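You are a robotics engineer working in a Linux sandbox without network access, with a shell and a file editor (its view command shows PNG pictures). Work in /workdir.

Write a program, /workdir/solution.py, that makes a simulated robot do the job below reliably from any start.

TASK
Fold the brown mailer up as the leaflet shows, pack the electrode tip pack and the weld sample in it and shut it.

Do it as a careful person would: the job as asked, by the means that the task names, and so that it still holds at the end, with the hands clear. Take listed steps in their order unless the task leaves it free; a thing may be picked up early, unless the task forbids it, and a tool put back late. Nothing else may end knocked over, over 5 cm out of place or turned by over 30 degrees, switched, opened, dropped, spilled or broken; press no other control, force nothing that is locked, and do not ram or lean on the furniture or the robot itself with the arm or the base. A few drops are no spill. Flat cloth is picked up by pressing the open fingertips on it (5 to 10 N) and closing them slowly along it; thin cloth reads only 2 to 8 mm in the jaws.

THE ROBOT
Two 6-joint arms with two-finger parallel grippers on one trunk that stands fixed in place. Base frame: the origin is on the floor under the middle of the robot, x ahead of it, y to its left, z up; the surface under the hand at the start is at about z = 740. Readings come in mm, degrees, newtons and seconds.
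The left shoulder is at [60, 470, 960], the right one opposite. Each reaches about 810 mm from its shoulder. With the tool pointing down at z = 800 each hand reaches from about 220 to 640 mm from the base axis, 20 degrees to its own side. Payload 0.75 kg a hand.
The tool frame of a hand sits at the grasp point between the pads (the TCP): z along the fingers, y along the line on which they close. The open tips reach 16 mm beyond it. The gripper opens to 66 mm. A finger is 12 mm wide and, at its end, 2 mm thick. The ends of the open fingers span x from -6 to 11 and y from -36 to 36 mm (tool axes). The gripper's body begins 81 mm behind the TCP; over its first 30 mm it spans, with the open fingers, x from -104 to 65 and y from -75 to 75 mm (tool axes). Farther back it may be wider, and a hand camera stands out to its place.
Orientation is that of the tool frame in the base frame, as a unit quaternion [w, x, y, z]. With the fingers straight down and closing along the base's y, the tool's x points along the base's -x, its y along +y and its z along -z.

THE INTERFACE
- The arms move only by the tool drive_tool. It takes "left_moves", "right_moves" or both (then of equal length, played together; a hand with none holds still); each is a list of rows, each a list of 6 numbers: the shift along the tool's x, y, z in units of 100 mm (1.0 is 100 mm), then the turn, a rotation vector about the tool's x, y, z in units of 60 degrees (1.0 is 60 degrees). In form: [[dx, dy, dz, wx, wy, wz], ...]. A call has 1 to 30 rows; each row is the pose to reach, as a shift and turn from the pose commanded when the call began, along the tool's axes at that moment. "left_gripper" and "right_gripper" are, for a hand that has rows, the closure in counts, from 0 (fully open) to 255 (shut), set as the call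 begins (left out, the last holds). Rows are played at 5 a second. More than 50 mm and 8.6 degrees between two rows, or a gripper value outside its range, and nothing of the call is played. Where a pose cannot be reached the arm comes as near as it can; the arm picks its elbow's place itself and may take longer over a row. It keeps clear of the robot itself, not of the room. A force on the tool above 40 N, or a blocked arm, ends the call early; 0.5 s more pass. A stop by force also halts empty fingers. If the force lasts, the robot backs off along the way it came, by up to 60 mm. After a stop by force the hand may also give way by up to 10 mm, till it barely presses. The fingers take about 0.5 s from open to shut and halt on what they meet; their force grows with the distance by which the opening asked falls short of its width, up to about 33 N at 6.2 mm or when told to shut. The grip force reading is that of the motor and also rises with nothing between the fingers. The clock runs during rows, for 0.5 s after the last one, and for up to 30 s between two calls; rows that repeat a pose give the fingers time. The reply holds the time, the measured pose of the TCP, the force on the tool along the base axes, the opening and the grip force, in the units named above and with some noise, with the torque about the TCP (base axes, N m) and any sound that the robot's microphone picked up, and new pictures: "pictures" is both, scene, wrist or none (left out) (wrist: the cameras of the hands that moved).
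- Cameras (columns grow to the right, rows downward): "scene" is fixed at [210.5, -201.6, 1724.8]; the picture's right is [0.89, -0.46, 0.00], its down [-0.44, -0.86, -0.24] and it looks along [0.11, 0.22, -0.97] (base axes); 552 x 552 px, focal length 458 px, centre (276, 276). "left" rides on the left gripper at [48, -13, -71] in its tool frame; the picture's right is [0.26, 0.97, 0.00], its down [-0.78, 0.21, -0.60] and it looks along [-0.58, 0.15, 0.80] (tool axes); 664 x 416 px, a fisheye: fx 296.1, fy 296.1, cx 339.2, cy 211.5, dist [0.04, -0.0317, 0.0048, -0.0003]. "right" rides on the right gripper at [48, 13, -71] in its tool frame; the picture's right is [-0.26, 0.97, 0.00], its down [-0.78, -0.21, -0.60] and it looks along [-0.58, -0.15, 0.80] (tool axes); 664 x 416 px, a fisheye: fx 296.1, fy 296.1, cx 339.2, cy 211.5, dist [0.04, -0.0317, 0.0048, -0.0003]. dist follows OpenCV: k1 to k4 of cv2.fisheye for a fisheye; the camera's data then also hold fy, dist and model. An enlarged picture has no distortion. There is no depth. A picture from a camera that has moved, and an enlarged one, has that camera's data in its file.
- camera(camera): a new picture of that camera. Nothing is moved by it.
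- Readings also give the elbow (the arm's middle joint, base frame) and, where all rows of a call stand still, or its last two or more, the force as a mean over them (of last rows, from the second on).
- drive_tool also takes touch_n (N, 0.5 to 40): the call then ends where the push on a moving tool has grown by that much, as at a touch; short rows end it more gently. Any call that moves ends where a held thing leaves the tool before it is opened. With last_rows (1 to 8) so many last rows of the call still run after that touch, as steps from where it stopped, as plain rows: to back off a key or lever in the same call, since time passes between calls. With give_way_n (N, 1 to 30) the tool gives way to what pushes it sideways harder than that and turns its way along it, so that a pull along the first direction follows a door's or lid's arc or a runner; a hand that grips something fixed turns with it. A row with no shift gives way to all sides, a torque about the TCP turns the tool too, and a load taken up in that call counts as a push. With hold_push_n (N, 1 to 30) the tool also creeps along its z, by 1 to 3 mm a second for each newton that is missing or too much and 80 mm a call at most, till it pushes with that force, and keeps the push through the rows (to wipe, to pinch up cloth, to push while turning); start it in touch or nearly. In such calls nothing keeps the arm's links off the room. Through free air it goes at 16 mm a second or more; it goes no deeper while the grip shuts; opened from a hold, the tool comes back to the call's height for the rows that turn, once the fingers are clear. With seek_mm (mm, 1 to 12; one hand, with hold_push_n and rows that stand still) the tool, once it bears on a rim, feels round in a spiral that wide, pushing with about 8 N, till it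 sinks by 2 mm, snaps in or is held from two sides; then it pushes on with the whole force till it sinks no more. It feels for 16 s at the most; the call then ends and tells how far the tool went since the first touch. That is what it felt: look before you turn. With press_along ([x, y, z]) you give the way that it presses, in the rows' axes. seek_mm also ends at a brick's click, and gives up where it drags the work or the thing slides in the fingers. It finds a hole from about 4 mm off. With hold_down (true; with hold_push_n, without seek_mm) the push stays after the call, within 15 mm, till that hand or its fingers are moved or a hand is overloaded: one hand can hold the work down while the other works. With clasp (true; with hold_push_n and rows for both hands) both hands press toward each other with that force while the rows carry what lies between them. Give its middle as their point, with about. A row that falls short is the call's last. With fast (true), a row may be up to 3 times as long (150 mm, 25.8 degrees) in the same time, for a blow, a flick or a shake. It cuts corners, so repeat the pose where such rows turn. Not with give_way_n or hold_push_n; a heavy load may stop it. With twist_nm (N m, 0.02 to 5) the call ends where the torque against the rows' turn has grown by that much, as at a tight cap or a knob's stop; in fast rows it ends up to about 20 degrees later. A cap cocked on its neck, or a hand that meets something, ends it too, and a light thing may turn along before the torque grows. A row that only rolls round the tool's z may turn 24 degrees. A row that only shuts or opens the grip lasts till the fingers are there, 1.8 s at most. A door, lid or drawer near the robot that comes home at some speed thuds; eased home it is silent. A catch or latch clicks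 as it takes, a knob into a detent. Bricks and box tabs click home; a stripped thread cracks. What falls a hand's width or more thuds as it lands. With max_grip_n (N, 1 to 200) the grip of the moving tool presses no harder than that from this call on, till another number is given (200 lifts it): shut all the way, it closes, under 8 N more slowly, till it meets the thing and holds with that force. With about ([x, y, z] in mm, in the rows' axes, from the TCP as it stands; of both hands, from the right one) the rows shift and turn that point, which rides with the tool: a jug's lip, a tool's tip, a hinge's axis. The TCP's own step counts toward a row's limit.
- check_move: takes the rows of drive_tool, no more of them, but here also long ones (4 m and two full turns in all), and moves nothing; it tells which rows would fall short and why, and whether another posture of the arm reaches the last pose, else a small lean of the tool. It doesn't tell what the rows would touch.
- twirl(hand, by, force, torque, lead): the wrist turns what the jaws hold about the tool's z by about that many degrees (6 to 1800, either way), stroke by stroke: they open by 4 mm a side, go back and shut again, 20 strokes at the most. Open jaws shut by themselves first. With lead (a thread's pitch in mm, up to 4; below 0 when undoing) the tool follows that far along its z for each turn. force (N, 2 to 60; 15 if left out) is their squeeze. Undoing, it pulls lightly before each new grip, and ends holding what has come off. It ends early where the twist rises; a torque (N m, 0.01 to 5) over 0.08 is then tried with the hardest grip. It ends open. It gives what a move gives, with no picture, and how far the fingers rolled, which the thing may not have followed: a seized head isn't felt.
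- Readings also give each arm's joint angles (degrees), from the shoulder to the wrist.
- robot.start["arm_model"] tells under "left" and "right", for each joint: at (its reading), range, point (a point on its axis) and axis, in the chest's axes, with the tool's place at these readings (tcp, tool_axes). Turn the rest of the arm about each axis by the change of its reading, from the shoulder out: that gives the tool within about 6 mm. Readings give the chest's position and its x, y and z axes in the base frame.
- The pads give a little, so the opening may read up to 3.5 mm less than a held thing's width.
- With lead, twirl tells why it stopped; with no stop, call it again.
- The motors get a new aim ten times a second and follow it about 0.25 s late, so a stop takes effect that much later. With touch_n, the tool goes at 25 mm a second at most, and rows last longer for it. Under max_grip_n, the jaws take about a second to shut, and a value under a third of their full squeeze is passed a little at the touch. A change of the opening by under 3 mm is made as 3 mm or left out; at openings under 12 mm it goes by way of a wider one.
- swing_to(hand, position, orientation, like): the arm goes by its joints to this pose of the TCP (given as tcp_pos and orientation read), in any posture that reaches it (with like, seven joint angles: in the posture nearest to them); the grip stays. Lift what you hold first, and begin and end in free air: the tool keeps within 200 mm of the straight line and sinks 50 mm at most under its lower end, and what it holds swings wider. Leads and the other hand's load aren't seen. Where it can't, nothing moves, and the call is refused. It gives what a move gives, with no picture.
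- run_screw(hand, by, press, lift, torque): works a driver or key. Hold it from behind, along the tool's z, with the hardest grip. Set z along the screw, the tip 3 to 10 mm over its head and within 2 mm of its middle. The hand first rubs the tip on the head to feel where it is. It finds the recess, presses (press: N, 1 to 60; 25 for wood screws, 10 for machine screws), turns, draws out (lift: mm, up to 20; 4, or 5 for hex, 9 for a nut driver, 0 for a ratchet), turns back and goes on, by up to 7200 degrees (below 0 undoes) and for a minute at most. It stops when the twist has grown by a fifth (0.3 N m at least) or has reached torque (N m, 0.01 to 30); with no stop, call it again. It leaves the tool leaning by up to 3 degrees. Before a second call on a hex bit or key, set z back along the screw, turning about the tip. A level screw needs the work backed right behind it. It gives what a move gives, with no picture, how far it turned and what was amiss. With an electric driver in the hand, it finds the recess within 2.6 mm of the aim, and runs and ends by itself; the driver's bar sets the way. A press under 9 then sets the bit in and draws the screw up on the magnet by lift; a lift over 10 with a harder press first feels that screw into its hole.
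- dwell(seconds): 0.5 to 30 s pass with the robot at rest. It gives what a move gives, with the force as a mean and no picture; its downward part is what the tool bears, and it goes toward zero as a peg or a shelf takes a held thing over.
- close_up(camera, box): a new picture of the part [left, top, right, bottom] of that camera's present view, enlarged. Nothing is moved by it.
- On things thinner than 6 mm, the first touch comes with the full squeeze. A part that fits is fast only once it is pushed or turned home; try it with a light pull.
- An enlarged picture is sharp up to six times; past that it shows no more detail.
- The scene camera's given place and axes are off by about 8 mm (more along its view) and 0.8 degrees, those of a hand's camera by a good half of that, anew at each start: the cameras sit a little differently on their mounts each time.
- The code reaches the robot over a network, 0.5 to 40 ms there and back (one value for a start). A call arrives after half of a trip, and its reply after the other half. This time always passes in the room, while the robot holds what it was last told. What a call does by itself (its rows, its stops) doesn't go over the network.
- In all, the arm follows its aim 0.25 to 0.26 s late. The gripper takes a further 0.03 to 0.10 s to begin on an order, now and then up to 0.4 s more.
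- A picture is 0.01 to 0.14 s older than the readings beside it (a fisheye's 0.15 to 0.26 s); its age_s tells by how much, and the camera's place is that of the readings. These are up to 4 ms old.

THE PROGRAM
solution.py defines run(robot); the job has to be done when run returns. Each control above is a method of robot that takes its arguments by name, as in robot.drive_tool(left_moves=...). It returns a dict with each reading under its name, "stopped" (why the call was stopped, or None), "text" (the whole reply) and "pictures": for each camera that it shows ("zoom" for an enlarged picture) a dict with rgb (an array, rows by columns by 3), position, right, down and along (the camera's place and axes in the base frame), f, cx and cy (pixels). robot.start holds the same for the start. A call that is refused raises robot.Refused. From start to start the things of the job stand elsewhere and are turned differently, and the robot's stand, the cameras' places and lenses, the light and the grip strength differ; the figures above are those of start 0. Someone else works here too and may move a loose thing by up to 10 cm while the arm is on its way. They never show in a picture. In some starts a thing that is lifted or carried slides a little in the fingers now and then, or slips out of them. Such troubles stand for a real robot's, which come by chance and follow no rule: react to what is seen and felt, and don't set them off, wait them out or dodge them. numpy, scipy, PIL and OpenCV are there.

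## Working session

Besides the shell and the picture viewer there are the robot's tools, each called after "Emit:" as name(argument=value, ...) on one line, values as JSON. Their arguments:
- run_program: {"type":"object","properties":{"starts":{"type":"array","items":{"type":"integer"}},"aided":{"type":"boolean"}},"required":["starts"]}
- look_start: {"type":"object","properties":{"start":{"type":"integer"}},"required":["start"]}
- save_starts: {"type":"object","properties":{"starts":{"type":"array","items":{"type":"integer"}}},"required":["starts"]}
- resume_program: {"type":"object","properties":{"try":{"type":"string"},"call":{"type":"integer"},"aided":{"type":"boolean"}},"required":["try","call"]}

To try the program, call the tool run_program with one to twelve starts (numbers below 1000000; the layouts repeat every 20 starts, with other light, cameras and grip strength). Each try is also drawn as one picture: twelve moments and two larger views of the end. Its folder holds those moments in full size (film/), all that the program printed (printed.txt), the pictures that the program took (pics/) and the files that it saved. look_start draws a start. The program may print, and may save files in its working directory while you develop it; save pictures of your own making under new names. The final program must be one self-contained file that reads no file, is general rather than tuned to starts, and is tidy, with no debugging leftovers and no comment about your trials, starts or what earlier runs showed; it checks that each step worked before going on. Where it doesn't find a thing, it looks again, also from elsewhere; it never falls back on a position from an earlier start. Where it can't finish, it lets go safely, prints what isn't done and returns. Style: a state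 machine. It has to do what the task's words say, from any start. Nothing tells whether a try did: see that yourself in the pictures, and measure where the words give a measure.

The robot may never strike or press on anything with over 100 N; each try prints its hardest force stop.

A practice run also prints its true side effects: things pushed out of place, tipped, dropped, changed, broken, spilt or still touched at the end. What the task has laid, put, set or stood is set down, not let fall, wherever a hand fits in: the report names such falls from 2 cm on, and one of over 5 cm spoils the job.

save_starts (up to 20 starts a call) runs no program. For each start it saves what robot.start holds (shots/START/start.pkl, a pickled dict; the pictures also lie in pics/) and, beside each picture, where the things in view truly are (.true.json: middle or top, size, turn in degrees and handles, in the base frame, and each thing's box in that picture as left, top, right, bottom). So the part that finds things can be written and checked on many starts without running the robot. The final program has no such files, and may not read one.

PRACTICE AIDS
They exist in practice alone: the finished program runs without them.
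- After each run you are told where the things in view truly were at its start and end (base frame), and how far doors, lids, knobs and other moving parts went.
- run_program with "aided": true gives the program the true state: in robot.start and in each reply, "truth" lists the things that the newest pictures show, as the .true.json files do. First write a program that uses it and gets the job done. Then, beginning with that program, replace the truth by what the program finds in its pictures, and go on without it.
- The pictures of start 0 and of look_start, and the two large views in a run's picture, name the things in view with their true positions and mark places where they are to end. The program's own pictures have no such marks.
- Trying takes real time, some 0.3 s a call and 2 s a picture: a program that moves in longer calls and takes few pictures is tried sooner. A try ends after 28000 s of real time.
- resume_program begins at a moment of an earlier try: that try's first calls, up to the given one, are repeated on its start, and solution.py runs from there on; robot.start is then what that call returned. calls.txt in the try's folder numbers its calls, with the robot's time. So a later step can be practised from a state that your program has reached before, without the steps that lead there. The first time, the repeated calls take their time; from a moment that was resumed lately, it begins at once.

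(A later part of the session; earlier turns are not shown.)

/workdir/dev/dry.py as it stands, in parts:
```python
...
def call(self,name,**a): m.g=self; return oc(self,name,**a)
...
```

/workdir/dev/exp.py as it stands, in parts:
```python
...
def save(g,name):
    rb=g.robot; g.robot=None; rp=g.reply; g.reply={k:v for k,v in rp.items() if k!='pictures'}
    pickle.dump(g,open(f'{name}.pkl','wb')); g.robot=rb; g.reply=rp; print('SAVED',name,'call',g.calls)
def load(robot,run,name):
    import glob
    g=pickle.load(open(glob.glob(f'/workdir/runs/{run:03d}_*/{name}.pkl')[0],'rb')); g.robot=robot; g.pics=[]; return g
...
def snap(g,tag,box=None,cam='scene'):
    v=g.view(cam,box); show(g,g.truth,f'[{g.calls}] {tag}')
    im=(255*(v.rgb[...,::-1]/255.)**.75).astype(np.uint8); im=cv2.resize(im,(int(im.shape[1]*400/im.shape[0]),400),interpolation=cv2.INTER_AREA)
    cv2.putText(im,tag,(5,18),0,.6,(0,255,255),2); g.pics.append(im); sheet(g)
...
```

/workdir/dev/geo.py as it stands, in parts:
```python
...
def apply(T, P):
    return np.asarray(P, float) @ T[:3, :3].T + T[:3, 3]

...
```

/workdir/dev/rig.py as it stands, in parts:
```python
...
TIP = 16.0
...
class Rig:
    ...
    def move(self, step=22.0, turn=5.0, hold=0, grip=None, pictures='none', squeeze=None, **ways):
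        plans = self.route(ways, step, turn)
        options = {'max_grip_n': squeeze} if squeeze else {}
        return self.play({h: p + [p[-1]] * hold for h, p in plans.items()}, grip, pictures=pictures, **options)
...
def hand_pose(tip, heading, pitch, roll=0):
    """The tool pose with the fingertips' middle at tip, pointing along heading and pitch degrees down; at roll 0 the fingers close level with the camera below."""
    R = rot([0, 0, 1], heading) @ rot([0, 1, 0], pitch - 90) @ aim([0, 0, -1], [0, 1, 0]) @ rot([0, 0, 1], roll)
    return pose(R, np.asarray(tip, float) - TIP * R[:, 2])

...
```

```bash
cd /workdir/dev; cat geo.py model.py rig.py
```

```text
import numpy as np
from scipy.spatial.transform import Rotation as Rot

def unit(v):
    v = np.asarray(v, float)
    return v / np.linalg.norm(v)

def rot(axis, deg):
    x, y, z = unit(axis)
    K = np.array([[0, -z, y], [z, 0, -x], [-y, x, 0]])
    a = np.radians(deg)
    return np.eye(3) + np.sin(a) * K + (1 - np.cos(a)) * K @ K

def pose(R=None, p=(0, 0, 0)):
    T = np.eye(4)
    if R is not None:
        T[:3, :3] = R
    T[:3, 3] = p
    return T

def inv(T):
    return pose(T[:3, :3].T, -T[:3, :3].T @ T[:3, 3])

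def apply(T, P):
    return np.asarray(P, float) @ T[:3, :3].T + T[:3, 3]

def turn_about(point, axis, deg):
    R = rot(axis, deg)
    return pose(R, np.asarray(point, float) - R @ point)

def rotvec(R):
    return Rot.from_matrix(R).as_rotvec(degrees=True)

def from_rotvec(v):
    return Rot.from_rotvec(v, degrees=True).as_matrix()

def blend(A, B, s):
    return pose(A[:3, :3] @ from_rotvec(s * rotvec(A[:3, :3].T @ B[:3, :3])), A[:3, 3] + s * (B[:3, 3] - A[:3, 3]))

def gap(A, B):
    return np.linalg.norm(A[:3, 3] - B[:3, 3]), np.linalg.norm(rotvec(A[:3, :3].T @ B[:3, :3]))

def aim(z, y):
    z = unit(z)
    y = unit(np.asarray(y, float) - z * np.dot(y, z))
    return np.column_stack([np.cross(y, z), y, z])

def read_pose(r, side):
    return pose(Rot.from_quat(r[side + '_orientation'], scalar_first=True).as_matrix(), r[side + '_tcp_pos'])

class Kin:
    USED = [0, 1, 3, 4, 5, 6]
    def __init__(self, start, side):
        m = start['arm_model'][side]
        chest = pose(np.array(start['chest axes']).T, start['chest position'])
        self.at = np.array(m['at'])[self.USED]
        self.range = np.array(m['range'])[self.USED]
        self.point = apply(chest, np.array(m['point'])[self.USED])
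        self.axis = np.array([unit(a) for a in np.array(m['axis'])[self.USED]]) @ chest[:3, :3].T
        self.home = chest @ pose(Rot.from_matrix(np.array(m['tool_axes']).T).as_matrix(), m['tcp'])
    def fk(self, q, full=False):
        T = np.eye(4)
        pts, axs = [], []
        for p, a, d in zip(self.point, self.axis, np.asarray(q) - self.at):
            pts.append(T[:3, :3] @ p + T[:3, 3])
            axs.append(T[:3, :3] @ a)
            T = T @ turn_about(p, a, d)
        T = T @ self.home
        return (T, np.array(pts), np.array(axs)) if full else T
    def jac(self, q):
        T, pts, axs = self.fk(q, True)
        return T, np.vstack([np.radians(np.cross(axs, T[:3, 3] - pts)).T, axs.T])
    def ik(self, T, q):
        q = np.array(q, float)
        W = np.array([1, 1, 1, 3, 3, 3.])
        for _ in range(60):
            C, J = self.jac(q)
            e = np.r_[T[:3, 3] - C[:3, 3], rotvec(T[:3, :3] @ C[:3, :3].T)] * W
            if np.linalg.norm(e) < 0.02:
                break
            J = J * W[:, None]
            d = np.linalg.solve(J.T @ J + 1e-3 * np.eye(6), J.T @ e)
            q = np.clip(q + d * min(1, 20 / np.abs(d).max()), self.range[:, 0], self.range[:, 1])
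        return q, np.linalg.norm(e)
from geo import *

CARD = 2.6
def _sym(half):
    return half + [(-x, y) for x, y in reversed(half) if x]
def _symy(half):
    return half + [(x, -y) for x, y in reversed(half)]
_EAR = [(80, 49.6), (118.6, 49.6), (122.6, 53.6), (122.6, 86.6), (97.6, 101.4), (80, 102.8)]
_WING = [(72, 107), (80.5, 108), (88.5, 111), (97, 116.3), (105, 123.6), (113, 133.4), (121.2, 145), (121.2, 170.2), (72, 187.2)]
# name: (parent, point on the crease, crease axis, outline in the flat blank)
PANELS = {
    'base': (None, (0, 0), (1, 0), _sym([(83.2, -46.5), (83.2, 46.5)])),
    'front': ('base', (0, -46.5), (-1, 0), _sym([(0, -93.3), (5.5, -94.8), (9.5, -98.8), (11, -104.3), (80.6, -104.3), (80.6, -46.5)])),
    'back': ('base', (0, 46.5), (1, 0), _sym([(80.6, 46.5), (80.6, 104.7)])),
    'lid': ('back', (0, 104.5), (1, 0), _sym([(73, 104.5), (73, 194.3)])),
    'tuck': ('lid', (0, 194.1), (1, 0), _sym([(67.8, 194.1), (67.8, 223.5), (66.2, 232), (61.5, 239), (54.2, 243.6), (45.8, 245.2)])),
}
for _tag, _s in (('R', 1), ('L', -1)):
    _m = lambda pts: [(_s * x, y) for x, y in pts]
    PANELS.update({
        'fear' + _tag: ('front', (_s * 79.9, 0), (0, -_s), _m([(x, -y) for x, y in _EAR])),
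        'bear' + _tag: ('back', (_s * 79.9, 0), (0, -_s), _m(_EAR)),
        'wing' + _tag: ('lid', (_s * 72, 0), (0, -_s), _m(_WING)),
        'outer' + _tag: ('base', (_s * 83.2, 0), (0, -_s), _m(_symy([(83.2, 46.6), (89, 47.9), (142.2, 47.9)]))),
        'top' + _tag: ('outer' + _tag, (_s * 141.3, 0), (0, -_s), _m(_symy([(141.3, 43.9), (148.1, 43.6)]))),
        'inner' + _tag: ('top' + _tag, (_s * 148.1, 0), (0, -_s), _m(_symy([(148.1, 43.6), (204.6, 40.8), (204.6, 9.6), (207.6, 8)]))),
    })

def panel_frames(angles):
    frames = {}
    for name, (parent, at, axis, _) in PANELS.items():
        frames[name] = np.eye(4) if parent is None else frames[parent] @ turn_about((*at, CARD / 2), (*axis, 0), angles.get(name, 0))
    return frames

class View:
    def __init__(self, pic):
        self.rgb = pic['rgb']
        self.T = pose(Rot.from_matrix(np.array([pic['right'], pic['down'], pic['along']]).T).as_matrix(), pic['position'])
        self.f = np.array([pic['f'], pic.get('fy', pic['f'])])
        self.c = np.array([pic['cx'], pic['cy']]) - 0.5
        self.k = pic.get('dist') if pic.get('model') == 'fisheye' else None
        self.radial = pic.get('dist') if self.k is None else None
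    def pixels(self, Q):
        if self.k is None:
            return Q[..., :2] / np.maximum(Q[..., 2:], 1e-3) * self.f + self.c
        r = np.hypot(Q[..., 0], Q[..., 1]) + 1e-9
        t = np.minimum(np.arctan2(r, Q[..., 2]), 1.6)
        k, t2 = self.k, t * t
        return Q[..., :2] * (t * (1 + t2 * (k[0] + t2 * (k[1] + t2 * (k[2] + t2 * k[3])))) / r)[..., None] * self.f + self.c
    def project(self, P, T=None):
        return self.pixels(apply(inv(self.T if T is None else T), P))
    def rays(self, uv):
        m = (np.asarray(uv, float) - self.c) / self.f
        if self.k is None:
            d = np.concatenate([m, np.ones_like(m[..., :1])], -1)
        else:
            rd = np.linalg.norm(m, axis=-1) + 1e-9
            t, k = rd.copy(), self.k
            for _ in range(8):
                t2 = t * t
                t = rd / (1 + t2 * (k[0] + t2 * (k[1] + t2 * (k[2] + t2 * k[3]))))
            d = np.concatenate([m * (np.sin(t) / rd)[..., None], np.cos(t)[..., None]], -1)
        return d @ self.T[:3, :3].T
    def on_plane(self, uv, z):
        d = self.rays(uv)
        return self.T[:3, 3] + d * ((z - self.T[2, 3]) / d[..., 2])[..., None]
from model import *

SIDES = {'left': 1, 'right': -1}
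TIP = 16.0

class Trouble(Exception):
    """A step did not do what it should."""

class Arm:
    """One arm: its calibrated kinematics and the command that its soft joints follow."""
    STIFFNESS = np.array([2.5, 4.6, 4.2, 0.7, 2.0, 0.3])
    push = None
    def __init__(self, start, side):
        self.side, self.kin = side, Kin(start, side)
        self.offset = np.zeros(6)
        self.mount = np.eye(4)
        self.sag = np.array([0, 1.2, 0.42, 0, 0.1, 0])
        self.play = np.array([0.2, 1.12, 0.6, 0.35, 0.28, 0.35])
        self.lean = np.zeros(6)
        self.update(start)
        self.cmd, self.qc = self.read, self.q.copy()
        self.goal_q = self.q.copy()
    def update(self, r):
        self.read = read_pose(r, self.side)
        self.q, _ = self.kin.ik(self.read, np.array(r[self.side + '_joint angles'])[Kin.USED])
        self.opening = r[self.side + '_opening']
        self.force = np.array(r.get(self.side + '_mean force', r[self.side + '_wrist_force']))
    @property
    def T(self):
        return self.kin.fk(self.q + self.offset)
    @property
    def goal(self):
        return self.kin.fk(self.goal_q + self.offset)
    def solve(self, T, seed=None):
        q, err = self.kin.ik(T, (self.goal_q if seed is None else seed) + self.offset)
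        return q - self.offset, err
    def commands(self, qs):
        out, last, lean = [], self.q, self.lean
        for q in qs:
            lean = np.clip(lean + (q - last) / np.array([.06, .1, .1, .3, .3, .3]), -1, 1)
            wind = np.zeros(6)
            if self.push is not None:
                wind = np.degrees(self.kin.jac(q)[1][:3]).T @ self.push / 1000 / self.STIFFNESS
            out.append((q - self.sag + self.play * lean + wind, lean))
            last = q
        return out

class Rig:
    def __init__(self, robot):
        self.robot = robot
        self.reply = robot.start
        self.arm = {h: Arm(robot.start, h) for h in SIDES}
        self.calls = 0
    def call(self, name, **args):
        r = getattr(self.robot, name)(**args)
        self.calls += 1
        if 'left_tcp_pos' in r:
            self.reply = r
            for a in self.arm.values():
                a.update(r)
        return r
    def swing(self, h, q):
        a = self.arm[h]
        qc = np.asarray(q) - a.sag
        T = a.kin.fk(qc)
        self.call('swing_to', hand=h, position=T[:3, 3].tolist(), orientation=Rot.from_matrix(T[:3, :3]).as_quat(scalar_first=True).tolist(), like=np.insert(qc, 2, 0).tolist())
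        a.cmd, a.qc, a.goal_q, a.lean = T, qc, np.array(q, float), np.zeros(6)
    def play(self, plans, grip=None, **options):
        """plans: for each hand a list of joint goals, one a row."""
        n = max(len(p) for p in plans.values())
        plans = {h: list(p) + [p[-1]] * (n - len(p)) for h, p in plans.items()}
        pictures = options.pop('pictures', 'none')
        for i in range(0, n, 30):
            args, sent = dict(options), {}
            for h, qs in plans.items():
                a = self.arm[h]
                sent[h] = a.commands(qs[i:i + 30])
                back = inv(a.cmd)
                rows = [back @ a.kin.fk(qc) for qc, _ in sent[h]]
                args[h + '_moves'] = [np.r_[D[:3, 3] / 100, rotvec(D[:3, :3]) / 60].tolist() for D in rows]
                if grip and h in grip:
                    args[h + '_gripper'] = int(np.clip(round(255 * (1 - grip[h] / 66)), 0, 255))
            r = self.call('drive_tool', pictures=pictures if i + 30 >= n else 'none', **args)
            for h, qs in plans.items():
                a = self.arm[h]
                a.qc, a.lean = sent[h][-1]
                a.cmd, a.goal_q = a.kin.fk(a.qc), qs[i:i + 30][-1]
            if r['stopped'] or 'out of reach' in r['text']:
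                raise Trouble('the move was cut short: ' + ' '.join(l for l in r['text'].split('\n') if 'stopped' in l or 'reach' in l))
        return r
    def route(self, ways, step=22.0, turn=5.0):
        """ways: for each hand equally many poses; gives the joint goals along straight lines between them."""
        ways = {h: [self.arm[h].goal] + (w if isinstance(w, list) else [w]) for h, w in ways.items()}
        plans = {h: [] for h in ways}
        for k in range(1, len(next(iter(ways.values())))):
            gaps = np.array([gap(w[k - 1], w[k]) for w in ways.values()])
            n = max(1, int(np.ceil((gaps / [step, turn]).max() - 1e-3)))
            for h, w in ways.items():
                a = self.arm[h]
                for i in range(1, n + 1):
                    last = plans[h][-1] if plans[h] else a.goal_q
                    q, err = a.solve(blend(w[k - 1], w[k], i / n), last)
                    if err > 1 or np.abs(q - last).max() > 30:
                        raise Trouble(f'the {h} hand cannot reach {w[k][:3, 3].round()} (joints {q.round()}, short by {err:.0f})')
                    plans[h].append(q)
        return plans
    def move(self, step=22.0, turn=5.0, hold=0, grip=None, pictures='none', squeeze=None, **ways):
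        plans = self.route(ways, step, turn)
        options = {'max_grip_n': squeeze} if squeeze else {}
        return self.play({h: p + [p[-1]] * hold for h, p in plans.items()}, grip, pictures=pictures, **options)
    def joints(self, hold=0, grip=None, pictures='none', **goals):
        """Goes straight in joint space."""
        n = 1
        while True:
            plans = {h: [self.arm[h].goal_q + (np.asarray(q) - self.arm[h].goal_q) * i / n for i in range(n + 1)] for h, q in goals.items()}
            worst = 0
            for h, p in plans.items():
                Ts = [self.arm[h].kin.fk(q) for q in p]
                worst = max([worst, np.abs(p[1] - p[0]).max() / 10] + [max(np.array(gap(A, B)) / [26, 5.5]) for A, B in zip(Ts, Ts[1:])])
            if worst <= 1:
                break
            n = max(n + 1, int(n * worst))
        return self.play({h: p[1:] + [p[-1]] * hold for h, p in plans.items()}, grip, pictures=pictures)
    def settle(self, *hands, tol=1.0, tries=3):
        """Brings free hands to their goals, learning how far the joints trail their commands."""
        for _ in range(tries):
            off = [h for h in hands if gap(self.arm[h].T, self.arm[h].goal)[0] > tol]
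            if not off:
                break
            for h in off:
                a = self.arm[h]
                e = a.q - a.goal_q
                full = np.abs(a.lean) > .9
                a.sag = a.sag + np.clip(e, -.6, .6) * full * .6
                a.play = np.clip(a.play - np.clip(e, -.6, .6) * a.lean * full * .25, .1, 2)
            self.play({h: [self.arm[h].goal_q] * 2 for h in off})
    def view(self, camera, box=None):
        r = self.call('camera', camera=camera) if box is None else self.call('close_up', camera=camera, box=[int(b) for b in box])
        self.truth = r.get('truth')
        return View(r['pictures'][camera if box is None else 'zoom'])

def hand_pose(tip, heading, pitch, roll=0):
    """The tool pose with the fingertips' middle at tip, pointing along heading and pitch degrees down; at roll 0 the fingers close level with the camera below."""
    R = rot([0, 0, 1], heading) @ rot([0, 1, 0], pitch - 90) @ aim([0, 0, -1], [0, 1, 0]) @ rot([0, 0, 1], roll)
    return pose(R, np.asarray(tip, float) - TIP * R[:, 2])

def best_joints(arm, T, near=None):
    """The posture for a pose that keeps the wrist away from its limits and its singular line."""
    found = []
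    base = np.array([50, 30, 90, 0, 60, 0.])
    for q4, q5, q6 in ((0, 60, 0), (0, 60, 120), (0, 60, -120), (80, 40, 0), (-80, 40, 0), (80, 40, -130), (-80, 40, 130), (80, 40, 130), (-80, 40, -130), (0, -40, 0), (80, -40, 0), (-80, -40, 0)):
        q, err = arm.solve(T, np.r_[base[:3], q4, q5, q6])
        if err < .5 and q[2] > 5:
            found.append(q)
    if not found:
        raise Trouble(f'the {arm.side} hand cannot reach {T[:3, 3].round()}')
    near = arm.goal_q if near is None else near
    return min(found, key=lambda q: np.abs(q - near)[3:].sum() * .3 + max(0, abs(q[3]) - 100) + 3 * max(0, abs(q[5]) - 140) + 40 * (q[4] < 0))
```

```bash
cd /workdir/dev; cat vis0.py exp.py dry.py; cat ../solution.py
```

```text
from model import *
import cv2
from scipy.optimize import least_squares
from scipy.ndimage import map_coordinates
def outline(step=2.5):
    s=8; img=np.zeros((400*s,440*s),np.uint8)
    for n,(_,_,_,poly) in PANELS.items():
        cv2.fillPoly(img,[np.round((np.array(poly)+[220,120])*s).astype(np.int32)],255)
    pts=[];nrm=[]
    for n,(_,_,_,poly) in PANELS.items():
        poly=np.array(poly,float)
        for a,b in zip(poly,np.roll(poly,-1,0)):
            L=np.linalg.norm(b-a)
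            if L<3: continue
            m=np.array([(b-a)[1],-(b-a)[0]])/L
            if m@((a+b)/2-poly.mean(0))<0: m=-m
            k=max(1,int(L/step))
            for t in (np.arange(k)+.5)/k:
                p=a+t*(b-a)
                if all(img[tuple(np.round((p+m*d+[220,120])*s).astype(int)[::-1])]==0 for d in (1,3,5,7)): pts.append(p); nrm.append(m)
    return np.array(pts),np.array(nrm)
OP,ON=outline()
def chroma(rgb):
    f=cv2.GaussianBlur(rgb.astype('f4'),(0,0),.7)
    return f[...,0]-f[...,2], f.sum(-1)/3
def fit_flat(v,M,ranges=(40,25,15,8,5,3,3),draw=None):
    # returns camera pose
    rb,lum=chroma(v.rgb); T=v.T.copy()
    for R_ in ranges:
        C=apply(inv(M),T[:3,3])
        facing=((C[:2]-OP)*ON).sum(1)>0
        P=apply(M,np.c_[OP,np.full(len(OP),CARD)]); P2=apply(M,np.c_[OP+ON*.5,np.full(len(OP),CARD)])
        tang=apply(M,np.c_[OP+ON[:,::-1]*[1,-1]*.5,np.full(len(OP),CARD)])
        u=v.project(P,T); t=v.project(tang,T)-u; t/=np.linalg.norm(t,axis=1)[:,None]; n=t[:,::-1]*[1,-1]; n*=np.sign(((v.project(P2,T)-u)*n).sum(1))[:,None]
        s=np.arange(-R_-6,R_+6.1,.5); S=u[:,None]+n[:,None]*s[None,:,None]
        prof=map_coordinates(rb,[S[...,1],S[...,0]],order=1,cval=0); L=map_coordinates(lum,[S[...,1],S[...,0]],order=1,cval=0)
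        ch=prof/(L+8)
        ins=ch[:,4:-20]; outs=ch[:,22:-2]
        g=(prof[:,10:-14]-prof[:,14:-10])*(ins>.2)*(outs<-.15)
        j=g.argmax(1); ok=g.max(1)>8
        jj=np.clip(j,1,g.shape[1]-2); G=prof[:,10:-14]-prof[:,14:-10]; ar=np.arange(len(j)); a_,b_,c_=G[ar,jj-1],G[ar,jj],G[ar,jj+1]
        d=s[12:-12][j]+.5*np.clip(.5*(a_-c_)/(a_-2*b_+c_-1e-6),-.5,.5)
        tgt=(u+n*d[:,None])[ok]; n_=n[ok]; P_=P[ok]
        def mk(x): return T@pose(from_rotvec(x[:3]),x[3:])
        def res(x): return np.r_[((v.project(P_,mk(x))-tgt)*n_).sum(1),x*.02*R_]
        o=least_squares(res,np.zeros(6),loss='cauchy',f_scale=max(.7,R_/5)); T=mk(o.x)
    rr=res(o.x)[:-6]
    if draw is not None:
        im=v.rgb[...,::-1].copy()
        for p in v.project(P): cv2.circle(im,tuple(np.clip(np.round(p),-9999,9999).astype(int).tolist()),0,(0,0,255),-1)
        for p in v.project(P,T): cv2.circle(im,tuple(np.clip(np.round(p),-9999,9999).astype(int).tolist()),0,(0,255,0),-1)
        draw.append(im)
    return T,ok.sum(),np.median(np.abs(rr))
from rig import *
from vis0 import *
import pickle,os
np.set_printoptions(precision=1,suppress=True,linewidth=200)
def save(g,name):
    rb=g.robot; g.robot=None; rp=g.reply; g.reply={k:v for k,v in rp.items() if k!='pictures'}
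    pickle.dump(g,open(f'{name}.pkl','wb')); g.robot=rb; g.reply=rp; print('SAVED',name,'call',g.calls)
def load(robot,run,name):
    import glob
    g=pickle.load(open(glob.glob(f'/workdir/runs/{run:03d}_*/{name}.pkl')[0],'rb')); g.robot=robot; g.pics=[]; return g
def mailer_truth(tr):
    m=[t for t in tr if t['name']=='brown mailer'][0]
    return pose(rot([0,0,1],m['yaw']),[m['centre'][0],m['centre'][1],740])
def show(g,tr,tag=''):
    s=tag
    for t in sorted(tr or [],key=lambda t:t['name']):
        n=t['name'].replace('brown mailer','').replace('left','L').replace('right','R').replace(' ','')
        if 'now' in t and abs(t['now'])>1: s+=f" {n}={t['now']:.0f}"
        if n=='': s+=f" M={t['centre']},{t['yaw']},{t['tilt']}"
    print(s)
def snap(g,tag,box=None,cam='scene'):
    v=g.view(cam,box); show(g,g.truth,f'[{g.calls}] {tag}')
    im=(255*(v.rgb[...,::-1]/255.)**.75).astype(np.uint8); im=cv2.resize(im,(int(im.shape[1]*400/im.shape[0]),400),interpolation=cv2.INTER_AREA)
    cv2.putText(im,tag,(5,18),0,.6,(0,255,255),2); g.pics.append(im); sheet(g)
def sheet(g):
    rows=[[]]
    for im in g.pics:
        if sum(i.shape[1] for i in rows[-1])+im.shape[1]>1700: rows.append([])
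        rows[-1].append(im)
    rows=[np.hstack(r) for r in rows]; W=max(r.shape[1] for r in rows)
    cv2.imwrite('/workdir/view/a.png',np.vstack([np.pad(r,((0,0),(0,W-r.shape[1]),(0,0))) for r in rows]))
def tip(g,h,M=None):
    p=apply(g.arm[h].T,[0,0,TIP]); return p if M is None else apply(inv(M),p)
def calibrate(g,M):
    home={h:best_joints(g.arm[h],hand_pose([330,k*330,930],0,90)) for h,k in SIDES.items()}
    for h in SIDES: g.swing(h,home[h])
    for h,k in SIDES.items():
        a=g.arm[h]; D=[]
        for (x,y,z,hd,pi,ro) in [(0,40,110,0,90,0),(30,60,80,-80,60,20),(0,30,70,-20,65,70),(10,50,100,-90,70,-100),(20,100,80,-120,65,-60)]:
            T=hand_pose(M[:3,3]+[x,k*y,z],k*hd,pi,k*ro)
            r=g.joints(**{h:best_joints(a,T)},hold=1,pictures='wrist')
            v=View(r['pictures'][h]); C,n,e=fit_flat(v,M); D.append((a.q.copy(),inv(a.read)@v.T,C)); print(h,n,round(e,2),a.q,a.T[:3,3]-a.goal[:3,3])
        mount=D[0][1]
        def res(x):
            out=[]
            for q,_,C in D:
                A=a.kin.fk(q+x[:6])@pose(from_rotvec(x[6:9]),x[9:12]); B=C@inv(mount)
                out+=list(A[:3,3]-B[:3,3])+list(3*rotvec(A[:3,:3]@B[:3,:3].T))
            return np.r_[out,x/np.r_[[3]*6,[.4]*3,[3]*3]*.5]
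        o=least_squares(res,np.zeros(12)); print(h,o.x,res(o.x)[:-12].std())
        a.offset=o.x[:6]; a.mount=pose(from_rotvec(o.x[6:9]),o.x[9:12])@mount
        g.joints(**{h:home[h]})
def logq(g,h):
    a=g.arm[h]; r=g.reply
    if not hasattr(g,'ql'): g.ql=[]
    g.ql.append((h,a.q.copy(),a.qc.copy(),a.force.copy(),np.array(r[h+'_wrist_torque']),a.kin.jac(a.q)[1])); pickle.dump(g.ql,open('ql.pkl','wb'))
"""Runs solution.py against an ideal arm without physics: python3 dry.py [start]"""
import sys,pickle,runpy,os,json
sys.path.insert(0,'/workdir/dev')
from rig import *
import exp
n=int(sys.argv[1]) if len(sys.argv)>1 else 1
class Mock:
    class Refused(Exception): pass
    def __init__(s):
        s.start=pickle.load(open(f'/workdir/shots/{n}/start.pkl','rb')); s.start['truth']=json.load(open(f'/workdir/shots/{n}/pics/000_scene.true.json'))['things']
        s.g=None; s.t=0; s.op={h:66 for h in SIDES}; s.lo={h:np.full(6,999.) for h in SIDES}; s.hi={h:np.full(6,-999.) for h in SIDES}
    def rep(s,qs={}):
        r=dict(s.start); r['pictures']=dict(r['pictures'],zoom=r['pictures']['scene']); r['time']=s.t
        for h in SIDES:
            a=s.g.arm[h]; q=qs.get(h,a.q); T=a.kin.fk(q)
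            r[h+'_tcp_pos']=T[:3,3].tolist(); r[h+'_orientation']=Rot.from_matrix(T[:3,:3]).as_quat(scalar_first=True).tolist(); r[h+'_joint angles']=np.insert(q,2,0).tolist(); r[h+'_opening']=s.op[h]
        return r
    def drive_tool(s,**k):
        for h in SIDES:
            if h+'_moves' in k:
                Ts=[np.eye(4)]+[pose(from_rotvec(np.array(r[3:])*60),np.array(r[:3])*100) for r in k[h+'_moves']]
                for A,B in zip(Ts,Ts[1:]):
                    d,a=gap(A,B)
                    if d>50 or a>8.6: print('ROW TOO LONG',h,d,a)
                n_=len(Ts)
            if h+'_gripper' in k: s.op[h]=66*(1-k[h+'_gripper']/255)
        s.t+=n_*.2+.3
        return s.rep(s.want)
    def swing_to(s,hand,like,**k): s.t+=1.5; return s.rep({hand:np.array(like)[Kin.USED]+s.g.arm[hand].sag})
    def camera(s,**k): return dict(pictures=s.rep()['pictures'],truth=s.start['truth'],stopped=None,text='')
    close_up=camera
    def dwell(s,seconds): s.t+=seconds; return s.rep()
m=Mock(); m.want={}
oc=Rig.call
def call(self,name,**a): m.g=self; return oc(self,name,**a)
Rig.call=call
ocm=Arm.commands
def cm(self,qs,*a,**k):
    m.want[self.side]=qs[-1]; Q=np.array(qs)
    m.lo[self.side]=np.minimum(m.lo[self.side],np.c_[Q[:,:4],np.abs(Q[:,4]),Q[:,5]].min(0)); m.hi[self.side]=np.maximum(m.hi[self.side],Q.max(0))
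    if np.abs(Q[:,4]).min()<9: print('NEAR SINGULAR',self.side,Q[np.abs(Q[:,4]).argmin()].round(),'call',m.g.calls+1)
    return ocm(self,qs,*a,**k)
Arm.commands=cm
os.makedirs('/tmp/dry',exist_ok=True); os.chdir('/tmp/dry'); exp.sheet=lambda g:None
import io,contextlib
buf=io.StringIO()
try:
    with contextlib.redirect_stdout(buf): runpy.run_path('/workdir/solution.py')['run'](m)
finally:
    print('\n'.join(l for l in buf.getvalue().split('\n') if l.startswith(('ROW','NEAR','!')))); print('dry time',round(m.t),{h:(m.lo[h].round(),m.hi[h].round()) for h in SIDES})
import sys; sys.path.insert(0,'/workdir/dev')
from exp import *
def run(robot):
    g=load(robot,6,'cal'); M=g.M
    L=g.arm['left']; R=g.arm['right']
    rng=np.random.default_rng(0)
    for hd,pi,ro in ((-90,75,-90),(-110,45,0)):
        P={'left':np.array([330,240,740.]),'right':np.array([450,-260,740.])}
        def T(h,d): return hand_pose(P[h]+d,SIDES[h]*hd,pi,SIDES[h]*ro)
        g.joints(**{h:best_joints(g.arm[h],T(h,[0,0,50])) for h in SIDES},grip={'left':0,'right':0})
        g.move(**{h:T(h,[0,0,10]) for h in SIDES})
        for i in range(22):
            for h in SIDES: g.arm[h].push=np.array([0,0,-18.])+(rng.uniform(-1,1,3)*[11,11,6] if i else 0)
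            g.move(**{h:(T(h,[0,0,1+(ro==0)*4]) if i==0 else g.arm[h].T) for h in SIDES},hold=3)
            for h in SIDES: logq(g,h)
        for h in SIDES: g.arm[h].push=None
        g.move(**{h:T(h,[0,0,60]) for h in SIDES})
    g.joints(right=best_joints(R,hand_pose([330,-400,930],0,90)))
    V=[]
    c=np.array([-224.7,-434.3,1433.8]); p=np.array([330,0,900.]); d=unit(p-c)
    z=unit(np.cross(d,[1,-.3,0])); z*=-np.sign(z[2])
    for y,op in ((np.cross(z,d),66),(np.cross(z,d),0),(d,0)):
        T=pose(aim(z,y),p)
        try: q=best_joints(L,T)
        except Trouble: T=pose(aim(z,-y),p); q=best_joints(L,T)
        g.joints(left=q,grip={'left':op},hold=3)
        v0=g.view('scene'); u=v0.project(apply(L.T,[0,0,-60]))
        v=g.view('scene',[u[0]-85,u[1]-85,u[0]+85,u[1]+85]); V.append((v,L.T,op))
    pickle.dump(V,open('sil.pkl','wb'))
```

```bash
cd /workdir; ls view pics start0/pics | head -60; cat runs/010_start1/calls.txt | tail -20; ls runs/010_start1; cat shots/1/pics/000_scene.true.json | head -c 5000
```

```text
pics:

start0/pics:
000_left.json
000_left.png
000_right.json
000_right.png
000_scene.json
000_scene.png

view:
a.png
leaf.png
rect.png
sc0.png
sc12.png
sc18.png
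sc6.png
15 56.4 s drive_tool
16 58.6 s drive_tool
17 59.9 s drive_tool
18 61.3 s drive_tool
19 62.4 s drive_tool
20 64.0 s drive_tool
21 65.3 s drive_tool
22 66.9 s drive_tool
23 68.5 s drive_tool
24 69.4 s drive_tool
25 69.5 s camera
26 70.7 s drive_tool
27 70.7 s camera
28 72.6 s drive_tool
29 72.7 s camera
30 75.0 s drive_tool
31 75.0 s camera
32 77.2 s drive_tool
33 77.3 s camera
34 77.4 s close_up
calls.txt
end.pkl
film
film.png
pics
printed.txt
solution.py
{"time_s": 0.0, "things": [{"name": "brown mailer", "centre": [335.0, -42.0, 741.0], "size": [166.0, 93.0, 3.0], "yaw": -93.0, "tilt": 0, "foot_top_z": [740.0, 743.0], "box": [231, 316, 369, 411]}, {"name": "electrode tip pack", "centre": [312.0, -290.0, 748.0], "size": [90.0, 50.0, 16.0], "yaw": -22.0, "tilt": 0, "foot_top_z": [740.0, 756.0], "box": [416, 424, 504, 495]}, {"name": "brown mailer inside", "top": [339.0, -42.0, 743.0], "size": [122.0, 66.0], "yaw": -93.0}, {"name": "weld sample", "centre": [484.0, 195.0, 748.0], "size": [100.0, 48.0, 16.0], "yaw": 118.0, "tilt": 0, "foot_top_z": [740.0, 756.0], "box": [202, 234, 267, 260]}, {"name": "brown mailer right back ear", "centre": [404.0, -145.0, 741.0], "handles": [[400.0, -159.0, 741.0]], "moves": "turns", "axis": [-1.0, 0.05, 0.0], "pivot": [408.0, -125.0, 741.0], "now": 0.0, "shut_open": [90.0, 0.0], "box": [369, 346, 410, 381]}, {"name": "brown mailer right inner wall", "centre": [327.0, -218.0, 741.0], "handles": [[326.0, -239.0, 741.0]], "moves": "turns", "axis": [-1.0, 0.05, 0.0], "pivot": [328.0, -190.0, 741.0], "now": -0.0, "shut_open": [90.0, 0.0], "box": [373, 393, 447, 459]}, {"name": "brown mailer right wall top", "centre": [328.0, -187.0, 741.0], "moves": "turns", "axis": [-1.0, 0.05, 0.0], "pivot": [329.0, -183.0, 741.0], "now": -0.0, "shut_open":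 [90.0, 0.0], "box": [368, 391, 410, 436]}, {"name": "brown mailer right lid wing", "centre": [480.0, -142.0, 741.0], "handles": [[488.0, -162.0, 741.0]], "moves": "turns", "axis": [-1.0, 0.05, 0.0], "pivot": [479.0, -121.0, 741.0], "now": 0.0, "shut_open": [90.0, 0.0], "box": [387, 312, 440, 346]}, {"name": "brown mailer right outer wall", "centre": [330.0, -154.0, 741.0], "moves": "turns", "axis": [-1.0, 0.05, 0.0], "pivot": [331.0, -125.0, 741.0], "now": -0.0, "shut_open": [90.0, 0.0], "box": [328, 369, 408, 436]}, {"name": "brown mailer back wall", "centre": [411.0, -45.0, 741.0], "moves": "turns", "axis": [-0.05, -1.0, 0.0], "pivot": [382.0, -44.0, 741.0], "now": -0.0, "shut_open": [90.0, 0.0], "box": [276, 297, 391, 368]}, {"name": "brown mailer lid", "centre": [484.0, -49.0, 741.0], "moves": "turns", "axis": [-0.05, -1.0, 0.0], "pivot": [440.0, -47.0, 741.0], "now": -0.0, "shut_open": [90.0, 0.0], "box": [304, 271, 419, 342]}, {"name": "brown mailer right front ear", "centre": [257.0, -138.0, 741.0], "handles": [[260.0, -153.0, 741.0]], "moves": "turns", "axis": [-1.0, 0.05, 0.0], "pivot": [255.0, -118.0, 741.0], "now": -0.0, "shut_open": [90.0, 0.0], "box": [304, 411, 351, 448]}, {"name": "brown mailer tuck flap", "centre": [554.0, -52.0, 741.0], "handles": [[572.0, -53.0, 741.0]], "moves": "turns", "axis": [-0.05, -1.0, 0.0], "pivot": [529.0, -51.0, 741.0], "now": -0.0, "shut_open": [90.0, 0.0], "box": [342, 260, 428, 308]}, {"name": "brown mailer left front ear", "centre": [266.0, 61.0, 741.0], "handles": [[270.0, 76.0, 741.0]], "moves": "turns", "axis": [1.0, -0.05, 0.0], "pivot": [263.0, 41.0, 741.0], "now": -0.0, "shut_open": [90.0, 0.0], "box": [191, 341, 231, 374]}, {"name": "brown mailer left outer wall", "centre": [340.0, 71.0, 741.0], "moves": "turns",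 "axis": [1.0, -0.05, 0.0], "pivot": [339.0, 41.0, 741.0], "now": -0.0, "shut_open": [90.0, 0.0], "box": [200, 300, 274, 352]}, {"name": "brown mailer left wall top", "centre": [342.0, 103.0, 741.0], "moves": "turns", "axis": [1.0, -0.05, 0.0], "pivot": [342.0, 99.0, 741.0], "now": -0.0, "shut_open": [90.0, 0.0], "box": [199, 299, 243, 333]}]}
```

View /workdir/view/a.png

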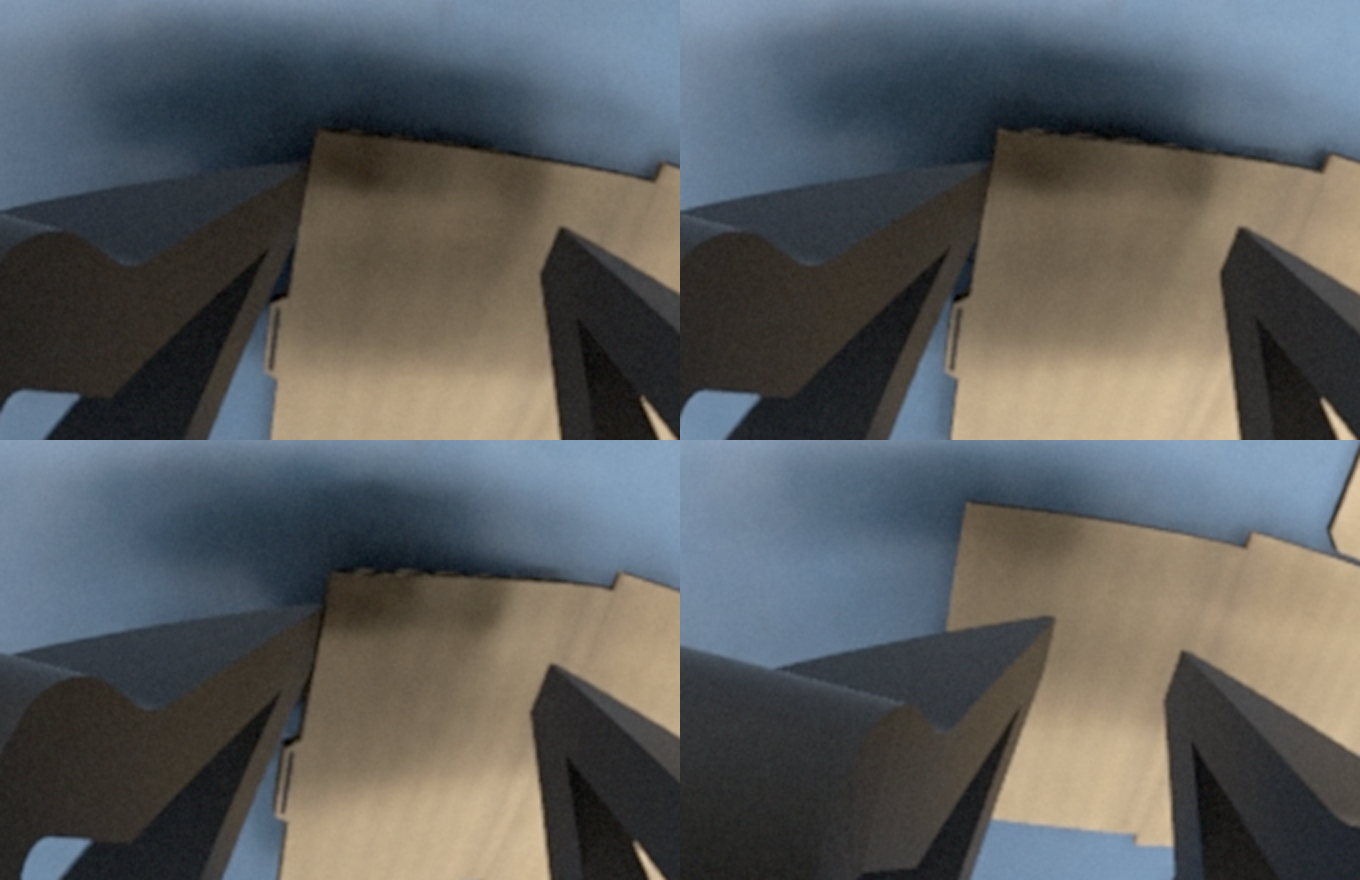

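View /workdir/view/leaf.png

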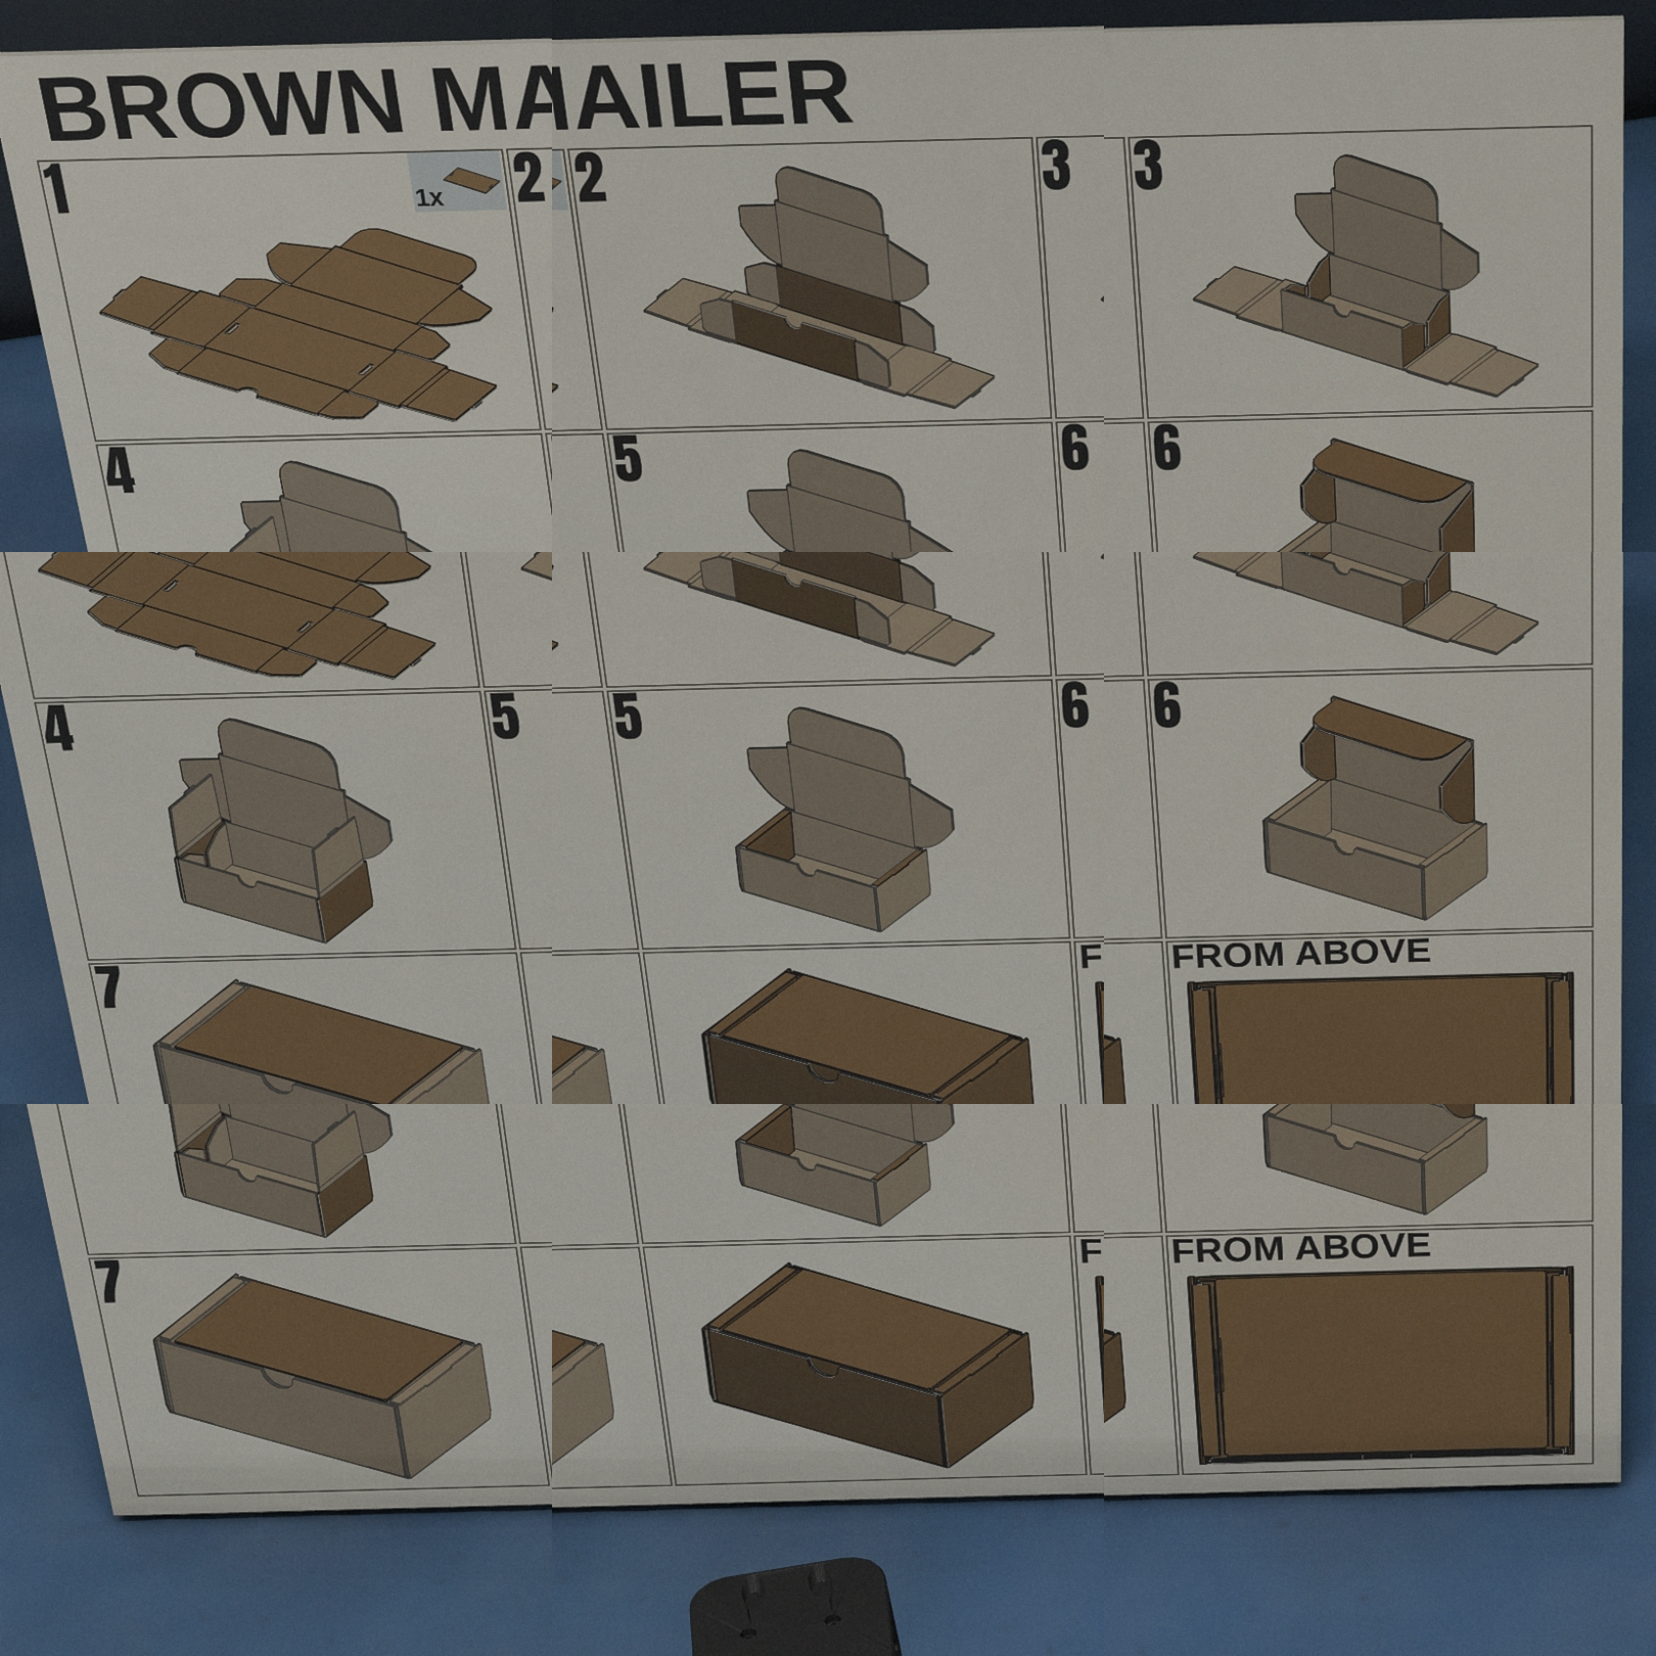

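```bash
cd /workdir; cat runs/010_start1/solution.py; cat runs/009_start1/solution.py; cat runs/008_start1/solution.py
```

```text
import sys; sys.path.insert(0,'/workdir/dev')
from exp import *
def run(robot):
    g=load(robot,9,'held'); M=g.M
    B=[160,200,460,500]
    W=lambda x,y,z: apply(M,[x,y,z])
    R=g.arm['right']; L=g.arm['left']
    def low(x,y,z,pitch=78,op=66):
        T=hand_pose(W(x,y,z),-93,pitch,90); s=np.sign(T[2,1]); T[:3,3]+=T[:3,1]*s*op/2; return T
    def lt():
        T=L.T; s=np.sign(T[2,1]); return apply(inv(M),apply(T,[0,-s*L.opening/2,TIP]))
    def pr(t): print(t,lt(),L.force,L.opening,g.reply['left_grip_force'])
    g.move(left=[low(-209,25,30),low(-209,25,8)],grip={'left':66})
    g.move(left=[low(-209,25,-.5)],step=3,hold=1); pr('down')
    g.move(left=L.goal,hold=4,grip={'left':0},squeeze=4); pr('shut')
    g.move(left=L.goal,hold=4); pr('shut')
    for z in (3,8,16,30,45):
        g.move(left=low(-209,25,z),step=2); pr(z); snap(g,f'z {z}',cam='left')
    snap(g,'lift',B)
    save(g,'end')
import sys; sys.path.insert(0,'/workdir/dev')
from exp import *
def run(robot):
    g=load(robot,6,'cal'); M=g.M
    B=[160,200,460,500]
    W=lambda x,y,z: apply(M,[x,y,z])
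    R=g.arm['right']; L=g.arm['left']
    g.joints(right=best_joints(R,hand_pose(W(65,0,60),90,50,0)),left=best_joints(L,hand_pose(W(-215,25,90),-93,60,90)),grip={'right':0,'left':40})
    g.move(right=hand_pose(W(65,0,13),90,50,0))
    g.move(right=hand_pose(W(65,0,6),90,50,0),step=3,hold=1)
    R.push=np.array([0,0,-20.]); g.move(right=R.goal,hold=2); print(tip(g,'right',M),R.force)
    save(g,'held')
    def low(x,y,z,pitch=60):
        T=hand_pose(W(x,y,z),-93,pitch,90); s=np.sign(T[2,1]); T[:3,3]+=T[:3,1]*s*L.opening/2; return T
    def lt():
        T=L.T; s=np.sign(T[2,1]); return apply(inv(M),apply(T,[0,-s*L.opening/2,TIP]))
    g.move(left=[low(-211,25,30),low(-211,25,8)])
    g.move(left=[low(-211,25,-1),low(-205,25,-1)],step=3); print(lt(),L.force)
    L.push=M[:3,0]*6
    g.move(left=[low(-203,25,-1),low(-202,25,6),low(-200,25,15),low(-195,25,26),low(-180,25,34)],step=2); print(lt(),L.force)
    L.push=None
    snap(g,'lift',B)
    g.move(left=low(-225,25,15));snap(g,'release',B)
    g.move(left=L.goal,grip={'left':0},hold=3)
    g.move(left=[low(-225,0,2,45),low(-205,0,2,45),low(-170,0,4,45)],step=8); snap(g,'under',B)
    def arc(a,r=42,pitch=45): return low(-83.2-r*np.cos(np.radians(a))-3*np.sin(np.radians(a)),0,1.3+r*np.sin(np.radians(a))-3*np.cos(np.radians(a)),pitch)
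    g.move(left=[low(-140,0,12,45),arc(30)],step=8)
    for a in (60,90,110,130):
        g.move(left=[arc(b,pitch=50) for b in range(40,a+1,10)],step=8,hold=1); print(lt(),L.force); snap(g,f'at {a}',B)
        g.move(left=[arc(b,pitch=50) for b in range(a,20,-10)],step=12); snap(g,f'after {a}',B)
    g.call('dwell',seconds=20); snap(g,f'20 s later',B)
    save(g,'end')
import sys; sys.path.insert(0,'/workdir/dev')
from exp import *
def run(robot):
    g=load(robot,6,'cal'); M=g.M
    B=[160,200,460,500]
    W=lambda x,y,z: apply(M,[x,y,z])
    R=g.arm['right']; L=g.arm['left']
    g.joints(right=best_joints(R,hand_pose(W(0,0,60),90,60,0)),left=best_joints(L,hand_pose(W(-215,25,90),-93,60,90)),grip={'right':0,'left':66})
    g.move(right=hand_pose(W(0,0,12),90,60,0))
    g.move(right=hand_pose(W(0,0,5),90,60,0),step=3,hold=1);print(tip(g,'right',M),R.force)
    R.push=np.array([0,0,-20.]); g.move(right=R.goal,hold=2); print(tip(g,'right',M),R.force)
    snap(g,'held',B); M=g.M=mailer_truth(g.truth)
    save(g,'held')
    def low(x,y,z):
        T=hand_pose(W(x,y,z),-93,pitch,90); s=np.sign(T[2,1]); T[:3,3]+=T[:3,1]*s*33; return T
    def lt():
        T=L.T; s=np.sign(T[2,1]); return apply(inv(M),apply(T,[0,-s*33,TIP]))
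    for pitch,dx in ((82,1.5),(82,4),(70,2),(40,2)):
        print('pitch',pitch,dx)
        g.move(left=low(-211,25,30)); g.move(left=low(-211,25,8))
        for x,z in ((-211,-1),(-204.6+dx,-1),(-204.6+dx,2),(-204.6+dx,6),(-204+dx,12)):
            g.move(left=low(x,25,z),step=1.5,hold=1); print(x,z,lt(),L.force,tip(g,'right',M))
            if z in (2,12): snap(g,f'{pitch} {dx} {z}',cam='left')
        g.move(left=low(-215,25,30))
    save(g,'end')
```

```bash
cd /workdir; cat > solution.py <<'E'
import sys; sys.path.insert(0,'/workdir/dev')
from exp import *
def run(robot):
    g=load(robot,9,'held'); M=g.M
    B=[160,200,460,500]
    W=lambda x,y,z: apply(M,[x,y,z])
    R=g.arm['right']; L=g.arm['left']
    def low(x,y,z,pitch=84,op=66):
        T=hand_pose(W(x,y,z),-93,pitch,90); s=np.sign(T[2,1]); T[:3,3]+=T[:3,1]*s*op/2; return T
    def lt():
        T=L.T; s=np.sign(T[2,1]); return apply(inv(M),apply(T,[0,-s*L.opening/2,TIP]))
    def pr(t): print(t,lt(),L.force,L.opening,g.reply['left_grip_force'])
    g.move(left=[low(-211,25,30),low(-211,25,8)],grip={'left':66})
    g.move(left=[low(-211,25,-1.5)],step=3,hold=1); pr('down')
    r=56.5-8
    arc=lambda a,r=r: low(-148.1-r*np.cos(np.radians(a)),25,-1.5+r*np.sin(np.radians(a))*1.05)
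    g.move(left=arc(0),step=2,hold=1); pr('pre')
    g.move(left=[arc(a) for a in range(5,31,5)],step=2.5); pr(30); snap(g,'30',cam='left'); snap(g,'30',B)
    g.move(left=[arc(a) for a in range(35,76,5)],step=3); pr(75); snap(g,'75',cam='left'); snap(g,'75',B)
    g.move(left=low(-190,25,75)); snap(g,'rel',B)
    g.call('dwell',seconds=10); snap(g,'rel+10',B)
    save(g,'end')
E
```

```text
(no output)
```

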